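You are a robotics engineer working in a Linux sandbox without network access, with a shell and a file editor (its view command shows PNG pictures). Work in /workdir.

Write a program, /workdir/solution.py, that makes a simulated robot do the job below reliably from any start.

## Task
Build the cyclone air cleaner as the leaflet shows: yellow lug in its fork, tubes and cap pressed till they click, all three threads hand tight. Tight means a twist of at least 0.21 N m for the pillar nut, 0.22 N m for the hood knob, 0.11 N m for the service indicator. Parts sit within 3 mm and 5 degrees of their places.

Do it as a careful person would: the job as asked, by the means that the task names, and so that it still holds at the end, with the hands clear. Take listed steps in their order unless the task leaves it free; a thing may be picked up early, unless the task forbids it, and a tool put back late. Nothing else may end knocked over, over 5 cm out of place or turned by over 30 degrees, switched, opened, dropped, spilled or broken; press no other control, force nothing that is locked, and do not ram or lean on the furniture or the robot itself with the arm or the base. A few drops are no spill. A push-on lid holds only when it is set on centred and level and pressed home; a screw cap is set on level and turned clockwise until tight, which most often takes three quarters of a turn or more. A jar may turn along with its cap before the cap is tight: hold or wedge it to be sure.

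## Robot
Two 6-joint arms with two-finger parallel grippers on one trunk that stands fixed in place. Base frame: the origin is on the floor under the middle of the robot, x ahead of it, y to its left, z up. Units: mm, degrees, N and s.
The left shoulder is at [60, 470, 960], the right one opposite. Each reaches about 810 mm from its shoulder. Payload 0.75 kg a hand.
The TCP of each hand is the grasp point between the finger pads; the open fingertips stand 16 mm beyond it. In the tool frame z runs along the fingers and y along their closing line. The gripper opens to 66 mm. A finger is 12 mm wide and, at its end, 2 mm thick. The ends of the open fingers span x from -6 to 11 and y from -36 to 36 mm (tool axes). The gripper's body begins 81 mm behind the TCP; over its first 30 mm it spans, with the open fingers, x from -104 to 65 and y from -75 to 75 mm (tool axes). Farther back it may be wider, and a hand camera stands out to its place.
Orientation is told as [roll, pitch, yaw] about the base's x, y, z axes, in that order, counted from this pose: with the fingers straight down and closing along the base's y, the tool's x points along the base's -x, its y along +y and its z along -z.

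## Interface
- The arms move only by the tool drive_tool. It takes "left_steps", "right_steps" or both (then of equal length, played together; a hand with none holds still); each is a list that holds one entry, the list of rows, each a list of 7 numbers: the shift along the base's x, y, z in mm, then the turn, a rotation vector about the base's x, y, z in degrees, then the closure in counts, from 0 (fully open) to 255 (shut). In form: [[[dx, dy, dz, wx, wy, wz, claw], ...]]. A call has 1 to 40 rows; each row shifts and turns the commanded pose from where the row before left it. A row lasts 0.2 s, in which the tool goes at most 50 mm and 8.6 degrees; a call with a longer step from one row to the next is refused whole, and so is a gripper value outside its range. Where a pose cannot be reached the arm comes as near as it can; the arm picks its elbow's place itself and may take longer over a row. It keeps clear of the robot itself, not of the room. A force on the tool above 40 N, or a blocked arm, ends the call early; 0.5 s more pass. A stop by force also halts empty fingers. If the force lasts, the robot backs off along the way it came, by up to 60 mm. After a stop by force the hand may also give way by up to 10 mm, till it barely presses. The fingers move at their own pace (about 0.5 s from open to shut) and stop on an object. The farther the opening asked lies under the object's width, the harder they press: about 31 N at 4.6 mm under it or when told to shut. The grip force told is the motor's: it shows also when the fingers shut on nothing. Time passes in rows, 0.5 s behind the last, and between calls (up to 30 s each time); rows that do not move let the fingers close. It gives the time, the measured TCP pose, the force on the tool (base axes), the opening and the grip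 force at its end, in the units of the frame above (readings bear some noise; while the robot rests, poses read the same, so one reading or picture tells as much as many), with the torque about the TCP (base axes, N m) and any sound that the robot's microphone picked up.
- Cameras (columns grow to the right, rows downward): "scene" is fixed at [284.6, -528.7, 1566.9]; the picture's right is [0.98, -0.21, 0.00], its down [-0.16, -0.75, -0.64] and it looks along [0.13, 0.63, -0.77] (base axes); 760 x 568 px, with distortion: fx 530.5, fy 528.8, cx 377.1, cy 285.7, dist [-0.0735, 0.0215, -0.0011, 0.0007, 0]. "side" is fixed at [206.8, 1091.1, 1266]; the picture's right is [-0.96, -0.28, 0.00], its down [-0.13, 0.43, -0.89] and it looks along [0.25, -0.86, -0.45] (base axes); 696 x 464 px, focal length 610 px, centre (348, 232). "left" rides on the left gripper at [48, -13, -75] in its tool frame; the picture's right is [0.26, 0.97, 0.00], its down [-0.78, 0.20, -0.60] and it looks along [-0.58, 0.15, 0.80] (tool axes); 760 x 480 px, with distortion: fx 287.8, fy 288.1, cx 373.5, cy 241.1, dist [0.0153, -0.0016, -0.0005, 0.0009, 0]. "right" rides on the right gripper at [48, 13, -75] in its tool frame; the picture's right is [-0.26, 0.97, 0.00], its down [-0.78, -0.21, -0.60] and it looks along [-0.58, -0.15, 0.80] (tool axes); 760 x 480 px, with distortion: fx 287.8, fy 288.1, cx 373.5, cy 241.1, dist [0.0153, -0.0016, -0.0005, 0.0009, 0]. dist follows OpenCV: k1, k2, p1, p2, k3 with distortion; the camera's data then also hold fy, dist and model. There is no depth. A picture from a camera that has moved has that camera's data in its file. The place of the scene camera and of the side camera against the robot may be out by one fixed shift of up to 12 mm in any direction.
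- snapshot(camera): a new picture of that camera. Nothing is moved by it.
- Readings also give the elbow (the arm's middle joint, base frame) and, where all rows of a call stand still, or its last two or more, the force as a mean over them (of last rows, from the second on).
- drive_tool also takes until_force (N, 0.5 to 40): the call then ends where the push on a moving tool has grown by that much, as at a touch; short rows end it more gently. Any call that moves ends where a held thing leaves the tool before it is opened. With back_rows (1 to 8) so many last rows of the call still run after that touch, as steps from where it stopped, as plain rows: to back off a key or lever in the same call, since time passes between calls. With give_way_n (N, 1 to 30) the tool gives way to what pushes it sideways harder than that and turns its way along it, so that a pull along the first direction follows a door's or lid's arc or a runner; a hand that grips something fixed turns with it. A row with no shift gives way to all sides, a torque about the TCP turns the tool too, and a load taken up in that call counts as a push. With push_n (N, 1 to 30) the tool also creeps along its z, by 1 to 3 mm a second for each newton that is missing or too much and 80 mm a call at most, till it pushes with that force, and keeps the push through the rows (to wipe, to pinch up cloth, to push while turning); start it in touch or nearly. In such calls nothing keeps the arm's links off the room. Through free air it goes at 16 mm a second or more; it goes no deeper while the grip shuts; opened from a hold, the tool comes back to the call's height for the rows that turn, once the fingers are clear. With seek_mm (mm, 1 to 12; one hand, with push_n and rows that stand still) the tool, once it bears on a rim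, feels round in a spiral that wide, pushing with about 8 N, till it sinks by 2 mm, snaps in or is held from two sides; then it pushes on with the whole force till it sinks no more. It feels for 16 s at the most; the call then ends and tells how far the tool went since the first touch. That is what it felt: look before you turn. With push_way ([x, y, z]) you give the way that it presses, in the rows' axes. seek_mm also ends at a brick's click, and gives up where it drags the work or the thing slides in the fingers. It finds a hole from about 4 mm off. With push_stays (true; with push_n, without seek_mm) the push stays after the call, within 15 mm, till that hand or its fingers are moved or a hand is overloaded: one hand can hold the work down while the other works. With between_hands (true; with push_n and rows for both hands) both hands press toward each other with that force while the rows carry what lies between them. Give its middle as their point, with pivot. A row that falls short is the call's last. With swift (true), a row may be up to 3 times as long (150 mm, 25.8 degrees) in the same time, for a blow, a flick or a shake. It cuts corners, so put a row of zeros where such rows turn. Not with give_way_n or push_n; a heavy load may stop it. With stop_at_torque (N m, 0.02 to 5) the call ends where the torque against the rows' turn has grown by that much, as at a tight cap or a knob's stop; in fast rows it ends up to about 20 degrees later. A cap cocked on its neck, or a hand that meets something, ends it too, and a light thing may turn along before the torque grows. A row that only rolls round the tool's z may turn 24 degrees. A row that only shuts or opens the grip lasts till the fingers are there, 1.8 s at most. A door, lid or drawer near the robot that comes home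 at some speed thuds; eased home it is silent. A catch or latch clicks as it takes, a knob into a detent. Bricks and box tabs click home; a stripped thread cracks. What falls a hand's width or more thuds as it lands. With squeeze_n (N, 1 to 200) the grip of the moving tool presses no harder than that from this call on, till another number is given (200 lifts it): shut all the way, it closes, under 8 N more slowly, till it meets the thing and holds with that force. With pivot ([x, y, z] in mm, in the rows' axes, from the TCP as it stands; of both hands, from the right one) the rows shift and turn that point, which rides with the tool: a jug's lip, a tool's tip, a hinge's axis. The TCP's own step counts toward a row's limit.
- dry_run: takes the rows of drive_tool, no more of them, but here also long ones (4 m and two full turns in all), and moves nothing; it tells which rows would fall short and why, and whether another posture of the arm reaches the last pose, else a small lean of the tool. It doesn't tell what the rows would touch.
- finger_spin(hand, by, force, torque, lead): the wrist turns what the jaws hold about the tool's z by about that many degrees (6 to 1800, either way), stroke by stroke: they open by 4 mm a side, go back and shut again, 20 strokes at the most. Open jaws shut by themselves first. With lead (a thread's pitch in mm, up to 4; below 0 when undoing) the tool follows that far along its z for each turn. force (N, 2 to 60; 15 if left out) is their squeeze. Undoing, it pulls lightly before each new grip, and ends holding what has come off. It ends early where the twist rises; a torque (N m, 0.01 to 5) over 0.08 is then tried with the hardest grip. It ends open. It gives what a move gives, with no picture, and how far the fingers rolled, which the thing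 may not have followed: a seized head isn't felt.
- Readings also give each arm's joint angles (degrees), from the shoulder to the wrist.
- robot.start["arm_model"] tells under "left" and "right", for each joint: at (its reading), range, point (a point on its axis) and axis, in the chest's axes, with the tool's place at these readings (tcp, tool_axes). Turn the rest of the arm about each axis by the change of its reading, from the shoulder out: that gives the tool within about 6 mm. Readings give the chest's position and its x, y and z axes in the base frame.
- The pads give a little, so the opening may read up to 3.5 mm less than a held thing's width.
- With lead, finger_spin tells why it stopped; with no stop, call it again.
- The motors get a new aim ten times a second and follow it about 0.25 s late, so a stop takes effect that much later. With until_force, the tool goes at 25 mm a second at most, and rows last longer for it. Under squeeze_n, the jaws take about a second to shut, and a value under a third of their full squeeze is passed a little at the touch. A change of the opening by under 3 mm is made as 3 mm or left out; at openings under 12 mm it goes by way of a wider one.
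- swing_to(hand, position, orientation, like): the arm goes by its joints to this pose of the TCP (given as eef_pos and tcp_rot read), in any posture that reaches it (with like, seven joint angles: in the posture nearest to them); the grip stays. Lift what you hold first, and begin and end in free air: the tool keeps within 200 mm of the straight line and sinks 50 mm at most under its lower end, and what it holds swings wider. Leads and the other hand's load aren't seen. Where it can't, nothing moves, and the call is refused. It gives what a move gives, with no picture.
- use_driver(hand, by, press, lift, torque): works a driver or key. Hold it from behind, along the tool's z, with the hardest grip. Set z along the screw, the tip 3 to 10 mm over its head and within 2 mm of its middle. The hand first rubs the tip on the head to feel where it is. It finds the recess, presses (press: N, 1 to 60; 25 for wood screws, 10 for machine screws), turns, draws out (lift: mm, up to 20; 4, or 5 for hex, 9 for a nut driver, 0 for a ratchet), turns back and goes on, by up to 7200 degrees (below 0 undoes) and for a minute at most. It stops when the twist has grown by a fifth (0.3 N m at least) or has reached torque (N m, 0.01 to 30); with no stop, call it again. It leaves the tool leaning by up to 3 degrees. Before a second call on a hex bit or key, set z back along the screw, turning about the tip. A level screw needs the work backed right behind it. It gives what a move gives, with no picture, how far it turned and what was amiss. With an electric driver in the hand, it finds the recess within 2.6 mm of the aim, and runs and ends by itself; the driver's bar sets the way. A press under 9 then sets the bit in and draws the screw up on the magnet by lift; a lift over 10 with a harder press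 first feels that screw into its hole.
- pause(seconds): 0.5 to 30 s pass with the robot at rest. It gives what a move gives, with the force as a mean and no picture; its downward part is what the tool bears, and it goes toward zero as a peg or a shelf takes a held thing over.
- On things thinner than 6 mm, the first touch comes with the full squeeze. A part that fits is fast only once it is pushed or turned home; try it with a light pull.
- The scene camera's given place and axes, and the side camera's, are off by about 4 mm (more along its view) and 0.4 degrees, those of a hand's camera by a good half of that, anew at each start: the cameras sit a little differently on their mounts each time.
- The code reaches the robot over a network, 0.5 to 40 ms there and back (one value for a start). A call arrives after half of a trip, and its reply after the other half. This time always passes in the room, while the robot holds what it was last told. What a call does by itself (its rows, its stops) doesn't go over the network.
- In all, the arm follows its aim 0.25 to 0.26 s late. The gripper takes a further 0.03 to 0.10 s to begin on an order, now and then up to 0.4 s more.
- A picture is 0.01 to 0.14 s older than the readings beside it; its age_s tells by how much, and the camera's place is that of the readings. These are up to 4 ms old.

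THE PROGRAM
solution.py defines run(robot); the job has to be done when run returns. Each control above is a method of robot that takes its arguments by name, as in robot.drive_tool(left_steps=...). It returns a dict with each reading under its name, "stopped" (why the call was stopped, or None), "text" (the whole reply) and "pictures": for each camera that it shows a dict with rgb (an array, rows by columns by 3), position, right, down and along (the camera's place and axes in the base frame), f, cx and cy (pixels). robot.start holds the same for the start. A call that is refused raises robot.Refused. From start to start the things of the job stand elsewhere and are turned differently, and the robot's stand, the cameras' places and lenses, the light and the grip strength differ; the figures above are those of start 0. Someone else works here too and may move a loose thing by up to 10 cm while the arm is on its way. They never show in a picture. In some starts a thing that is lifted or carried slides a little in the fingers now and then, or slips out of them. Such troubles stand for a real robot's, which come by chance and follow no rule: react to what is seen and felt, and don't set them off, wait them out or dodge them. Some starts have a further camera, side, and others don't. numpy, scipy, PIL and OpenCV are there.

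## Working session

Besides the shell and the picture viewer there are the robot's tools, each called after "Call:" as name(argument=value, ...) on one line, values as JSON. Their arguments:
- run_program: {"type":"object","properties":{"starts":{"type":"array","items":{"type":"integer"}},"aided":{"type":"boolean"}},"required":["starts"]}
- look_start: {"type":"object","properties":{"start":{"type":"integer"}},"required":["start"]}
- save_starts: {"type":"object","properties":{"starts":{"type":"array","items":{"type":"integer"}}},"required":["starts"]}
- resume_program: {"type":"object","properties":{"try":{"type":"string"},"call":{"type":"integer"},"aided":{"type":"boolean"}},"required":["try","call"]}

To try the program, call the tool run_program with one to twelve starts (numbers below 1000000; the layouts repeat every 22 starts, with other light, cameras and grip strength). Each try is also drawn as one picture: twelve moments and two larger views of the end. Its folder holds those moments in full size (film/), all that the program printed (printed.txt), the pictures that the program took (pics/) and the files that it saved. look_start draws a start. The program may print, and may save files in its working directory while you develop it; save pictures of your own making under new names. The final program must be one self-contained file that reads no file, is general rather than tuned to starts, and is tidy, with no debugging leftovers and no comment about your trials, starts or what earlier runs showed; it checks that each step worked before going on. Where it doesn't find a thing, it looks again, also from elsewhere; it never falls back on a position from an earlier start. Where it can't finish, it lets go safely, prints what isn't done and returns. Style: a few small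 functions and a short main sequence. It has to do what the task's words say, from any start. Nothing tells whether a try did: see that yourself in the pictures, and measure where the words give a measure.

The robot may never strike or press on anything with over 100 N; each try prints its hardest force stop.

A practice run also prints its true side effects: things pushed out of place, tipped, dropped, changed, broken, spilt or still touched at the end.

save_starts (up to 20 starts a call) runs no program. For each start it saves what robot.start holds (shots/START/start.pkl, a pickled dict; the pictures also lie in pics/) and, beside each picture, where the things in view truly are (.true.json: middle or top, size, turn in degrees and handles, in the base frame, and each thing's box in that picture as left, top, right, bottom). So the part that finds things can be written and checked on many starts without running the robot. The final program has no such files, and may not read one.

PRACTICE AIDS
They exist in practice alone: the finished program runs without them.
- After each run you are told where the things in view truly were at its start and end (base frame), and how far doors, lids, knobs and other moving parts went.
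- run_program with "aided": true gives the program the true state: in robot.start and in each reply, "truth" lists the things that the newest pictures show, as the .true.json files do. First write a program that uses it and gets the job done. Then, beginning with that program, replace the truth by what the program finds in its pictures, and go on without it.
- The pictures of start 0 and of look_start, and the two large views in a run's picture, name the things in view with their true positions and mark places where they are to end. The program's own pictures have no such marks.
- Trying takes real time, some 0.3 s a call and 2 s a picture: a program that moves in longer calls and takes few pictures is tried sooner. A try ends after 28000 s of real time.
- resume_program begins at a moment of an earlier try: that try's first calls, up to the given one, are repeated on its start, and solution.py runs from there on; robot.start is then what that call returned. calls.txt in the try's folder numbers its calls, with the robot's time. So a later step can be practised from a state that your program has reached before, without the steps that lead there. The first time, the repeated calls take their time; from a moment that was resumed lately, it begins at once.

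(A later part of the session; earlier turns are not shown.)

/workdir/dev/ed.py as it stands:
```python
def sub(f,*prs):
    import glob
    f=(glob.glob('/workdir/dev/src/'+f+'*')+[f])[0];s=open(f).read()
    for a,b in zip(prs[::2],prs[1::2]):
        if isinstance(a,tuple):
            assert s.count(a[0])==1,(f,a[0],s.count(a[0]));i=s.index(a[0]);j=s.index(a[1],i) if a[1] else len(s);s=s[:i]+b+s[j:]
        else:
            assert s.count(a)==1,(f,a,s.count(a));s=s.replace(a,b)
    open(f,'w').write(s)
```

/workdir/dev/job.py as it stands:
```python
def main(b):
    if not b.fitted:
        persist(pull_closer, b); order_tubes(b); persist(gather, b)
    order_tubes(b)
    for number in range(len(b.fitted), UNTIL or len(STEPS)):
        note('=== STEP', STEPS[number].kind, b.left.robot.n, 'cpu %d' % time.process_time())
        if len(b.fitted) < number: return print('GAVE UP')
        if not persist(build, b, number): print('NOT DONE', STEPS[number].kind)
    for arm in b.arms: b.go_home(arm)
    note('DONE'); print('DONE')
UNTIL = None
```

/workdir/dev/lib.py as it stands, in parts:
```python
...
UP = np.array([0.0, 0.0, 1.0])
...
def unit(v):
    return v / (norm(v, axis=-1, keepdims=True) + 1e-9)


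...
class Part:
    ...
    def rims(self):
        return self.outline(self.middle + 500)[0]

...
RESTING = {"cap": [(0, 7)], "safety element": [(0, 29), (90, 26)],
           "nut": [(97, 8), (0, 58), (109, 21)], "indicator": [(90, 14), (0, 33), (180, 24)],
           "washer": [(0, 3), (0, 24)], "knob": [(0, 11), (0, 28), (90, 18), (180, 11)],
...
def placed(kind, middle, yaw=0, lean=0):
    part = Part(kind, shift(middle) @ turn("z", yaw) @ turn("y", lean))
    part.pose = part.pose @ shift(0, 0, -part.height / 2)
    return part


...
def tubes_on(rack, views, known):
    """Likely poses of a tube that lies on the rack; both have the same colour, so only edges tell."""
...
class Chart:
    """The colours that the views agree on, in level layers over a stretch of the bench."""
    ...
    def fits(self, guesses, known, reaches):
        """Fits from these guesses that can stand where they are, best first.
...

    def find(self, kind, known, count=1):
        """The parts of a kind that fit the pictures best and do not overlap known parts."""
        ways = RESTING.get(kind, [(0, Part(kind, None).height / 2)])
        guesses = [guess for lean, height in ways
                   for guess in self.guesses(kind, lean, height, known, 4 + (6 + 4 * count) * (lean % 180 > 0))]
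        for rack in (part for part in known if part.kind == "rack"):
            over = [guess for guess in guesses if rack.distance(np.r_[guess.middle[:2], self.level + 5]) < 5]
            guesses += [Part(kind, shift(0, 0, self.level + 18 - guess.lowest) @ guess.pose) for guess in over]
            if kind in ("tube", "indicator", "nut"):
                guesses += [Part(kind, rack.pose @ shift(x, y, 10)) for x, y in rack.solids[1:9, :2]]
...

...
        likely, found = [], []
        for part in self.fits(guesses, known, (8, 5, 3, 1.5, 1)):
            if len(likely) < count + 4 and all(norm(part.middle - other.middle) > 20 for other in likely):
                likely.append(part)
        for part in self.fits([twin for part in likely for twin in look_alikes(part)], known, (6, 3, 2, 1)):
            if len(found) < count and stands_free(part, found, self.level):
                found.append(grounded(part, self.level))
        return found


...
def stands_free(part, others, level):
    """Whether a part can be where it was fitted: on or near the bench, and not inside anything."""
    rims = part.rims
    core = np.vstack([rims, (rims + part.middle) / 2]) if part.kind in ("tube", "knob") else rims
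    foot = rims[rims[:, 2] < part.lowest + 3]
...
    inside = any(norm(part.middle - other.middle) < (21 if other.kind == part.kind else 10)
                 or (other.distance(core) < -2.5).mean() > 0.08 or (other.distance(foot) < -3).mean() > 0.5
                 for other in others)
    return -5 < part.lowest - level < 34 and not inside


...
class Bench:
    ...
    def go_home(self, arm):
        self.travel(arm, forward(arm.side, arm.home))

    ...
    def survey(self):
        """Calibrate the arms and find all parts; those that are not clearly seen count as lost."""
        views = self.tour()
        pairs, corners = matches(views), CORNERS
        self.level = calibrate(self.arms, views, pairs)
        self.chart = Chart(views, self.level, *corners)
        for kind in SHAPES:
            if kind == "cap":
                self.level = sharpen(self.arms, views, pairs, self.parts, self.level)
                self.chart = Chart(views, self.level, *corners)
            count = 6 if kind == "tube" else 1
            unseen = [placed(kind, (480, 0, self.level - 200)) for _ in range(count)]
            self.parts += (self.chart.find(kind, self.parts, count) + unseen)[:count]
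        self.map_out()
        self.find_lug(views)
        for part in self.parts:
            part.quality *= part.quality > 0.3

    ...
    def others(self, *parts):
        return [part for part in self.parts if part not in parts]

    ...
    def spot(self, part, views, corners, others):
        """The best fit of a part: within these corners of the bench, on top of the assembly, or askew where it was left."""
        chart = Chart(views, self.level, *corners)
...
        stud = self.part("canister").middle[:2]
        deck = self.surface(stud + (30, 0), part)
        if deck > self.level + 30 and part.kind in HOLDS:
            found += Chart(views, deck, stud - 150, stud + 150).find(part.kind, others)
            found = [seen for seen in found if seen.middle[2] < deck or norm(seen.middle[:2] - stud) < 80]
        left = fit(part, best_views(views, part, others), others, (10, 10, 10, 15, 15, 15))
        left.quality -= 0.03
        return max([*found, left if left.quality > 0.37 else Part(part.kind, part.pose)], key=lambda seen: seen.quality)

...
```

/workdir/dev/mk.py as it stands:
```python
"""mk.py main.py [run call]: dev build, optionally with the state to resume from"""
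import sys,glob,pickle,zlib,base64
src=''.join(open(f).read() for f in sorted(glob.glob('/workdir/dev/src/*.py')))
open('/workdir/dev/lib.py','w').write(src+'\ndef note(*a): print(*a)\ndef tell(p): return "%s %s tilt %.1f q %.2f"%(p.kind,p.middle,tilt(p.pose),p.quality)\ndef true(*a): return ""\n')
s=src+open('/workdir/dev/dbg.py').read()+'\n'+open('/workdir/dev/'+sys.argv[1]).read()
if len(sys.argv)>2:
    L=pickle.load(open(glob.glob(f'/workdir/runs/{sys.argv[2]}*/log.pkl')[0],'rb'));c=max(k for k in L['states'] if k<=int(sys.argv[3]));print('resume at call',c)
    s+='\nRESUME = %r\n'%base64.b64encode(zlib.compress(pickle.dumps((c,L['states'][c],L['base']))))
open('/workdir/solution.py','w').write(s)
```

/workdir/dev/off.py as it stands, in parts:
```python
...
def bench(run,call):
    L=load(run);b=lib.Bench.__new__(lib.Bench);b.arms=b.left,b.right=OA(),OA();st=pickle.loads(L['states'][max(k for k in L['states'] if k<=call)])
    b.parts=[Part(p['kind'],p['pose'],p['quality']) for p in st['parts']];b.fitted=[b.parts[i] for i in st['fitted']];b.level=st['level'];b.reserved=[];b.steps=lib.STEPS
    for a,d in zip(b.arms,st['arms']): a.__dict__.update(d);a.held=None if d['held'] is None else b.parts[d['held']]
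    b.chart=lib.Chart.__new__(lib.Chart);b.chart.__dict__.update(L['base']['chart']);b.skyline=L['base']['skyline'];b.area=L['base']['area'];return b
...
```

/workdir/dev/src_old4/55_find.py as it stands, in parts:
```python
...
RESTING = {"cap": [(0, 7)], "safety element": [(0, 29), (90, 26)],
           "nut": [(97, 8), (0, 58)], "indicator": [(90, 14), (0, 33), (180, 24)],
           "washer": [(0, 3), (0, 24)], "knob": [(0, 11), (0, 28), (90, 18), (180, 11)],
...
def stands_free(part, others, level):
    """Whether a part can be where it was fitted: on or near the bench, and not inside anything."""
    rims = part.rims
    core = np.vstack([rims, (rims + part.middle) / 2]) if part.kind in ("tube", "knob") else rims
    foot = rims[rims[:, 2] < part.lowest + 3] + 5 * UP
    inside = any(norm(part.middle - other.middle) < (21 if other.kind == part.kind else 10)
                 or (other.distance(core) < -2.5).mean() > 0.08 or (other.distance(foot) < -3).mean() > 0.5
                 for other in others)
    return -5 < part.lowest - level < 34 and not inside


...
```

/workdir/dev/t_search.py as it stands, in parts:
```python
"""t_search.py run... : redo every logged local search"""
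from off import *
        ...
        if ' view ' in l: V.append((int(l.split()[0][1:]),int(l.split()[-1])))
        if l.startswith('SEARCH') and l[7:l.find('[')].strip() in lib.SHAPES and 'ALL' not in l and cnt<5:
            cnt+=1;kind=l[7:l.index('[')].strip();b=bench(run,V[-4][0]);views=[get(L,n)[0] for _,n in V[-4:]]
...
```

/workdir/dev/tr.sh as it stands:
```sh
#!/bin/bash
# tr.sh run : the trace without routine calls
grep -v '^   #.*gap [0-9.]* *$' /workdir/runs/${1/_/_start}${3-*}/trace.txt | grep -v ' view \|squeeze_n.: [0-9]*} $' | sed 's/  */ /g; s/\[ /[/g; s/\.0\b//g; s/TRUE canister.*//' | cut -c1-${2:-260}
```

```bash
cd /workdir/dev; export OMP_NUM_THREADS=1 OPENBLAS_NUM_THREADS=1; cat > e.py <<'E'
from ed import sub
sub('55','"nut": [(97, 8), (0, 58)]','"nut": [(97, 8), (0, 58), (109, 21)]',
'    foot = rims[rims[:, 2] < part.lowest + 3] + 5 * UP\n','    foot = rims[rims[:, 2] < part.lowest + 3]\n    foot = foot + 5 * UP + 3 * unit((part.middle - foot) * [1, 1, 0.01])\n',
'def find(self, kind, known, count=1, hints=()):','def find(self, kind, known, count=1):',
'''        likely, found = [], []
        for part in self.fits([*guesses, *hints], known, (8''','''        return self.choose(guesses, known, count)

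    def choose(self, guesses, known, count=1):
        likely, found = [], []
        for part in self.fits(guesses, known, (8''')
sub('60',('        hints = tubes_on','        stud = self'),'''        chart = Chart(views, self.level, *corners)
        found = chart.find(part.kind, others)
        if part.kind == "tube" and not any(seen.quality > 0.38 for seen in found):
            found += chart.choose(tubes_on(self.part("rack"), views, others), others)
''')
sub('t_search.py',"l.startswith('SEARCH') and","l.startswith('SEARCH') and l[7:l.find('[')].strip() in lib.SHAPES and")
E
python e.py; python mk.py job.py; timeout 570 python t_search.py 048_35 $(ls ../runs | grep '^04[578]' | sed 's/start//' | grep -v '48_3[45]\|48_27') 2>&1 | tail -90 | cut -c1-130
```

```text
048_35 32 indicator old q0.64 e6 new q0.64 e6 [370. -60. 772.] t90  17s
048_35 61 nut old q0.24 e88 new q0.51 e4 [482. -43. 762.] t108  30s
048_35 89 nut old q0.30 e85 new q0.29 e85 [422.  14. 770.] t97 ([487.0, -41.0, 761.0], 109) 21s
045_10 20 tube old q0.32 e8 new q0.32 e9 [320.  45. 754.] t90  69s
045_10 52 safety element old q0.52 e9 new q0.52 e9 [388. 332. 770.] t0  4s
045_10 71 nut old q0.39 e8 new q0.39 e8 [485. 567. 752.] t97  21s
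045_11 21 safety element old q0.53 e4 new q0.53 e4 [414. 176. 771.] t0  4s
045_11 32 canister old q0.58 e4 new q0.59 e5 [572. 138. 797.] t0  2s
045_11 39 canister old q0.58 e4 new q0.58 e4 [572. 138. 797.] t0  3s
045_11 46 canister old q0.58 e5 new q0.58 e5 [575. 137. 796.] t0  3s
045_11 97 nut old q0.36 e3 new q0.36 e4 [452. 341. 753.] t95  23s
045_12 101 tube old q0.51 e3 new q0.53 e3 [498. 216. 878.] t89  79s
045_13 56 nut old q0.33 e4 new q0.49 e4 [479. -53. 762.] t108  34s
045_13 78 head old q0.54 e3 new q0.54 e3 [685. 536. 788.] t0  4s
045_17 58 nut old q0.41 e4 new q0.40 e4 [405. 636. 752.] t97  24s
045_2 28 cap old q0.61 e9 new q0.61 e9 [437.  84. 748.] t0  1s
045_21 28 tube old q0.60 e4 new q0.59 e4 [688. 101. 753.] t89  12s
045_21 33 tube old q0.55 e3 new q0.54 e3 [628. 139. 753.] t90  11s
045_21 46 indicator old q0.00 e55 new q0.65 e3 [427. -94. 771.] t88  17s
045_21 97 nut old q0.00 e99 new q0.53 e4 [503. -18. 767.] t99  33s
045_21 126 nut old q0.46 e5 new q0.46 e5 [534. -51. 750.] t97  28s
045_6 50 main element old q0.56 e5 new q0.56 e5 [431. 635. 784.] t0  1s
045_7 21 safety element old q0.61 e10 new q0.61 e10 [464. 338. 771.] t0  4s
045_7 60 washer old q0.74 e8 new q0.73 e8 [410.  46. 744.] t0  4s
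045_7 144 tube old q0.41 e142 new q0.26 e301 [484. 348. 755.] t89 ([450.0, 265.0, 1043.0], 144) 62s
```

```bash
cd /workdir/dev; grep -h '^in hand q' ../runs/04[578]*/trace.txt | awk '{q=($3>$4)?$3:$4; if(q<0.16){ match($0,/\] [a-z ]+ \[/); print substr($0,RSTART+2,RLENGTH-4), q}}' | sort | uniq -c | tr '\n' ';'; echo; ./tr.sh 048_47 190 | awk '/STEP.*nut/,/STEP.*head/' | grep -v 'flip\|^ follow\|^ gap \|stroke' | cut -c1-190 | head -22
```

```text
=== STEP nut 491 cpu 160
FETCH nut [498.5 -299.5 746.7] tilt 99.1 yaw -104.7 q 0.40 cost inf lean 0
PARK nut [498.5 -299.5 746.7] tilt 99.1 yaw -104.7 q 0.40 right cost 18.8 lean 75 skew 0 ends 0 [512.1 -70. 770.9] tilt 97
 hover q 0.28 [-1.4 -1. 0.9] TRUE nut [502, -293, 751] yaw 2 tilt 97
 #501 603s drive r 5 [5.5 4.6 66.2] p [487.8 -327.3 809. ] F [1. 0. -1.] Mz 0.05 gap 0 {'stopped': 'stopped in row 5 (right hand): the held thing left the tool; the commanded pose is now the
TROUBLE the nut slipped out of the fingers
SEARCH nut [493.4 -298.2 749.4] tilt 97.7 yaw -104.5 q 0.36 TRUE nut [498, -293, 751] yaw -1 tilt 97
FETCH nut [493.4 -298.2 749.4] tilt 97.7 yaw -104.5 q 0.36 cost inf lean 0
PARK nut [493.4 -298.2 749.4] tilt 97.7 yaw -104.5 q 0.36 right cost 18.8 lean 75 skew 0 ends 0 [512.1 -70. 770.9] tilt 97
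 hover q 0.30 [-0.1 -1. 0.2] TRUE nut [498, -293, 751] yaw -1 tilt 97
in hand q 0.30 0.38 [-1. -0.1 0.7 -0. -0.9 0.1] [-1.5 0.2 2.7 -0.1 -3.2 0.3] nut [461. -50.5 805.6] tilt 94.2 yaw -13.4 q 0.38 TRUE nut [464, -44, 806] yaw 77 tilt 94
 down [1.5 0.8 3.5 -0.2 -0.4 0.4] [-1.8 -1.6 4.9]
FETCH nut [463.6 -51.5 767.5] tilt 97.4 yaw -20 q 0.36 cost inf lean 0
PARK nut [463.6 -51.5 767.5] tilt 97.4 yaw -20 q 0.36 left cost 10.8 lean 38 skew 0 ends 0 [460. 624. 738.4] tilt 0
 hover q 0.09 [0.5 -3.5 0.5] TRUE nut [459, -60, 769] yaw -126 tilt 97
SEARCH nut [486.4 238.4 817.7] tilt 97 yaw -172.8 q 0.30 TRUE nut [459, -60, 769] yaw -126 tilt 97
FETCH nut [486.4 238.4 817.7] tilt 97 yaw -172.8 q 0.30 cost inf lean 0
PARK nut [486.4 238.4 817.7] tilt 97 yaw -172.8 q 0.30 left cost 18.2 lean 60 skew 0 ends 0 [460. 624. 738.4] tilt 0
 hover q 0.10 [-7.4 1.9 -0. ] TRUE nut [459, -60, 769] yaw -126 tilt 97
SEARCH nut [486.4 321.2 753.4] tilt 89.9 yaw 146 q 0.21 TRUE nut [459, -60, 769] yaw -126 tilt 97
SEARCH ALL nut [495.6 -44.1 768.4] tilt 98.8 yaw -99.7 q 0.27
FETCH nut [495.6 -44.1 768.4] tilt 98.8 yaw -99.7 q 0.27 cost inf lean 0
```

```bash
cd /workdir/dev; export OMP_NUM_THREADS=1 OPENBLAS_NUM_THREADS=1; cat ../runs/04[578]*/trace.txt | grep '^in hand q' | sed 's/\[[^]]*\]//g' | awk '{q=($4>$5)?$4:$5; if(q<0.16) print $6, q}' | sort | uniq -c | tr -s ' ' | tr '\n' ';'; timeout 500 python t_search.py 048_47 2>&1 | tail | cut -c1-140; awk '/STEP.*nut/,/STEP.*head/' ../runs/048_start47/trace.txt | grep -B1 SEARCH | grep -v '^--' | sed 's/  */ /g' | cut -c1-130 | paste - - | head -14
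```

```text
 1 nut 0.05; 1 nut 0.09; 1 nut 0.14; 12 tube 0.00; 2 tube 0.01; 1 tube 0.02; 7 tube 0.05; 10 tube 0.06; 10 tube 0.07; 5 tube 0.08; 4 tube 0.09; 6 tube 0.10; 2 tube 0.11; 1 tube 0.12; 4 tube 0.13; 4 tube 0.14; 3 tube 0.15;048_47 64 nut old q0.36 e7 new q0.35 e7 [ 493. -298.  749.] t97  22s
048_47 71 nut old q0.30 e303 new q0.48 e6 [457. -64. 765.] t99  38s
048_47 76 nut old q0.21 e382 new q0.16 e383 [486. 322. 749.] t96 ([459.0, -60.0, 769.0], 97) 26s
048_47 101 nut old q0.29 e338 new q0.47 e5 [456. -65. 768.] t98  36s
048_47 128 nut old q0.24 e342 new q0.48 e7 [465. -75. 763.] t98  29s
 #515 view 67	SEARCH nut [ 493.4 -298.2 749.4] tilt 97.7 yaw -104.5 q 0.36 TRUE nut [498.0, -293.0, 751.0] yaw -1.0 tilt 97
 #550 view 74	SEARCH nut [486.4 238.4 817.7] tilt 97.0 yaw -172.8 q 0.30 TRUE nut [459.0, -60.0, 769.0] yaw -126.0 tilt 97
 #567 view 79	SEARCH nut [486.4 321.2 753.4] tilt 89.9 yaw 146.0 q 0.21 TRUE nut [459.0, -60.0, 769.0] yaw -126.0 tilt 97
 #628 view 99	SEARCH ALL nut [495.6 -44.1 768.4] tilt 98.8 yaw -99.7 q 0.27
 #646 view 104	SEARCH nut [454.3 273.9 822.8] tilt 97.6 yaw -91.7 q 0.29 TRUE nut [459.0, -60.0, 769.0] yaw -126.0 tilt 97
 #708 view 124	SEARCH ALL nut [ 529.7 -112.7 776.7] tilt 84.1 yaw -31.0 q 0.25
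 #755 view 131	SEARCH nut [467.2 269.8 818.6] tilt 97.3 yaw -107.3 q 0.24 TRUE nut [469.0, -69.0, 766.0] yaw 52.0 tilt 98
 #817 view 151	SEARCH ALL nut [490.3 326.5 745. ] tilt 95.8 yaw 35.0 q 0.23
 #834 view 156	SEARCH nut [524.9 332.2 796.2] tilt 0.0 yaw -0.2 q 0.15 TRUE nut [469.0, -69.0, 766.0] yaw 52.0 tilt 98
 #895 view 176	SEARCH ALL nut [511.8 -57.4 767. ] tilt 97.3 yaw -102.1 q 0.21
 #911 view 181	SEARCH nut [468.5 -69.4 770.6] tilt 91.1 yaw -48.8 q 0.29 TRUE nut [469.0, -69.0, 766.0] yaw 52.0 tilt 98
 #973 view 201	SEARCH ALL nut [ 511.5 -142.9 763.4] tilt 97.4 yaw 104.5 q 0.20
 #989 view 206	SEARCH nut [531.1 -69.3 763.5] tilt 98.3 yaw -134.6 q 0.22 TRUE nut [469.0, -69.0, 766.0] yaw 52.0 tilt 98
 #1051 view 226	SEARCH ALL nut [468.3 -70.9 766.9] tilt 97.0 yaw -42.0 q 0.38
```

```bash
cd /workdir/dev; export OMP_NUM_THREADS=1 OPENBLAS_NUM_THREADS=1; cat > e.py <<'E'
from ed import sub
sub('60','if seen.quality < 0.3:','if seen.quality < 0.34:','''        change, part.quality = seen.pose @ inv(part.pose), seen.quality
        if not seen.quality:''','''        change, part.quality = seen.pose @ inv(part.pose), seen.quality * (seen.quality > 0.18)
        if not part.quality:''')
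E
python e.py; python mk.py job.py; cat > t_x.py <<'E'
from off import *
b=bench('048_35',470);nut=b.part('nut');O=b.others(nut)
for z in (872.3,880,886,890,898): print(z,lib.stands_free(lib.placed('nut',(520.1,384.3,z),0,0.8),O,b.level))
b=bench('048_35',1500)
for k,p in enumerate(b.fitted): print(p.kind,lib.stands_free(p,[b.part('canister'),*b.fitted[:k]],p.lowest),end='; ')
b=bench('048_35',453);b.go_home(b.right)
E
python t_x.py; grep -o 'b.hand_room([^)]*)' t_plan.py; cat par.sh
```

```text
872.3 False
880 False
886 False
890 False
898 False
cap True; indicator True; safety element True; main element False; washer True; nut True; head True; tube False; tube False; tube False; tube False; tube False; tube False; hood True; knob True; swing right [ 71.    35.55  75.15 -49.53  62.03 -87.57] [366.2    6.99 923.14]
swing right [-13.39 -26.98 112.12   0.    94.86  -0.  ] [ 270. -520. 1080.]
b.hand_room(b.left,np.array([s,e])
#!/bin/bash
# par.sh script.py : run over the 22 layouts on two cores
export OMP_NUM_THREADS=1 OPENBLAS_NUM_THREADS=1; cd /workdir/dev
python $1 $(seq 0 10) > /tmp/o1 2>&1 & python $1 $(seq 11 21) > /tmp/o2 2>&1; wait; cat /tmp/o1 /tmp/o2
```

```bash
cd /workdir/dev; export OMP_NUM_THREADS=1 OPENBLAS_NUM_THREADS=1; sed -i 's/,O,b.level))/,O,813))/' t_x.py; python t_x.py | head -5; sed -i 's/b.hand_room(/b.hand_rooms(/' t_plan.py; timeout 550 python t_plan.py 0 2 3 5 7 10 11 13 17 21 2>&1 | cut -c1-260 | tail -30
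```

```text
872.3 False
880 True
886 True
890 True
898 True
0 19s (tubL6_) PULL80/0 G | (capR9r) (indR9_r) (wasR13) (nutR15_r) (nutL9r) tub7 (tubL7_) (tubL13_) (hooL8) (knoR6r)
2 15s (safL4) PULL140/0 G | (capR6) (nutL19_) (nutL7) (tubL13_e) (tubR8_r) (tubR12_r) (hooR6r) (knoR4)
3 15s (safL4) (tubL6_) (tubL7_) (tubL9_) PULL130/0 G | (capR8) (indR10_r) was7 (nutR18_r) (nutR12r) (nutL4) (tubL23rs24) (hooR9r) (knoR7)
5 15s (maiL4) (safL4) PULL190/0 G (tubL13_e) | (capR7) (indR8_r) (wasR8) (nutR19_r) (nutR12r) (nutL4) tub7 (tubL13_e) (hooR5) (knoR3)
7 22s (safL4) PULL160/0 G (tubL7_) | (capR5) (indR11_er) (wasR10) (nutL17) (tubR7_) (tubR8_) (tubR7_r) (tubR9_r)x2 (hooR14) (hooL8) (knoR4)
10 24s (safL3) (nutL18_) (tubL7_) PULL130/0 G | (capR8) (indR14_e) (wasR12) (nutL8) (tubL6_) (tubL15_e) (tubR9) (tubR14_) (tubR10_) (hooL8) (knoL4)
11 23s (safL3) (tubL7_) PULL110/0 G | (capR9) (tubL6) (indR10_r) (wasR7) (tubR15_er) (tubR10_r)x2 (hooR4r) (knoL4)
13 17s PULL210/0 G | (capR7) (indR7_r) (nutR15r) (tubL11_e) (tubR8_) (tubR9_) (hooR7)
17 20s PULL90/0 G | (knoR8) (capR5) (indR7_r) (nutL18_) (nutL7) tub7 (tubL7_) (tubL9_) (tubR9_r) (tubR12_er) (tubR9_r) (hooR5r)
21 17s (safL4) (tubL7_) PULL70/0 G (tubL27_es24) | (capR7) (indR8_r) (wasR11) (nutR9r) (tubR8_r) (tubR10_r) (hooR13) (knoR6)
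```

```bash
cd /workdir/dev; cat job.py; cat final.py; python mk.py job.py
```

```text
def main(b):
    if not b.fitted:
        persist(pull_closer, b); order_tubes(b); persist(gather, b)
    order_tubes(b)
    for number in range(len(b.fitted), UNTIL or len(STEPS)):
        note('=== STEP', STEPS[number].kind, b.left.robot.n, 'cpu %d' % time.process_time())
        if len(b.fitted) < number: return print('GAVE UP')
        if not persist(build, b, number): print('NOT DONE', STEPS[number].kind)
    for arm in b.arms: b.go_home(arm)
    note('DONE'); print('DONE')
UNTIL = None
"""final.py: the self-contained program"""
import glob
s=''.join(l for f in sorted(glob.glob('/workdir/dev/src/*.py')) for l in open(f) if not l.rstrip().endswith('# DEV'))
while '\n\n\n\n' in s: s=s.replace('\n\n\n\n','\n\n\n')
compile(s,'solution.py','exec');open('/workdir/solution.py','w').write(s);L=s.split('\n');print(len(L),'lines, longest',max(map(len,L)))
```

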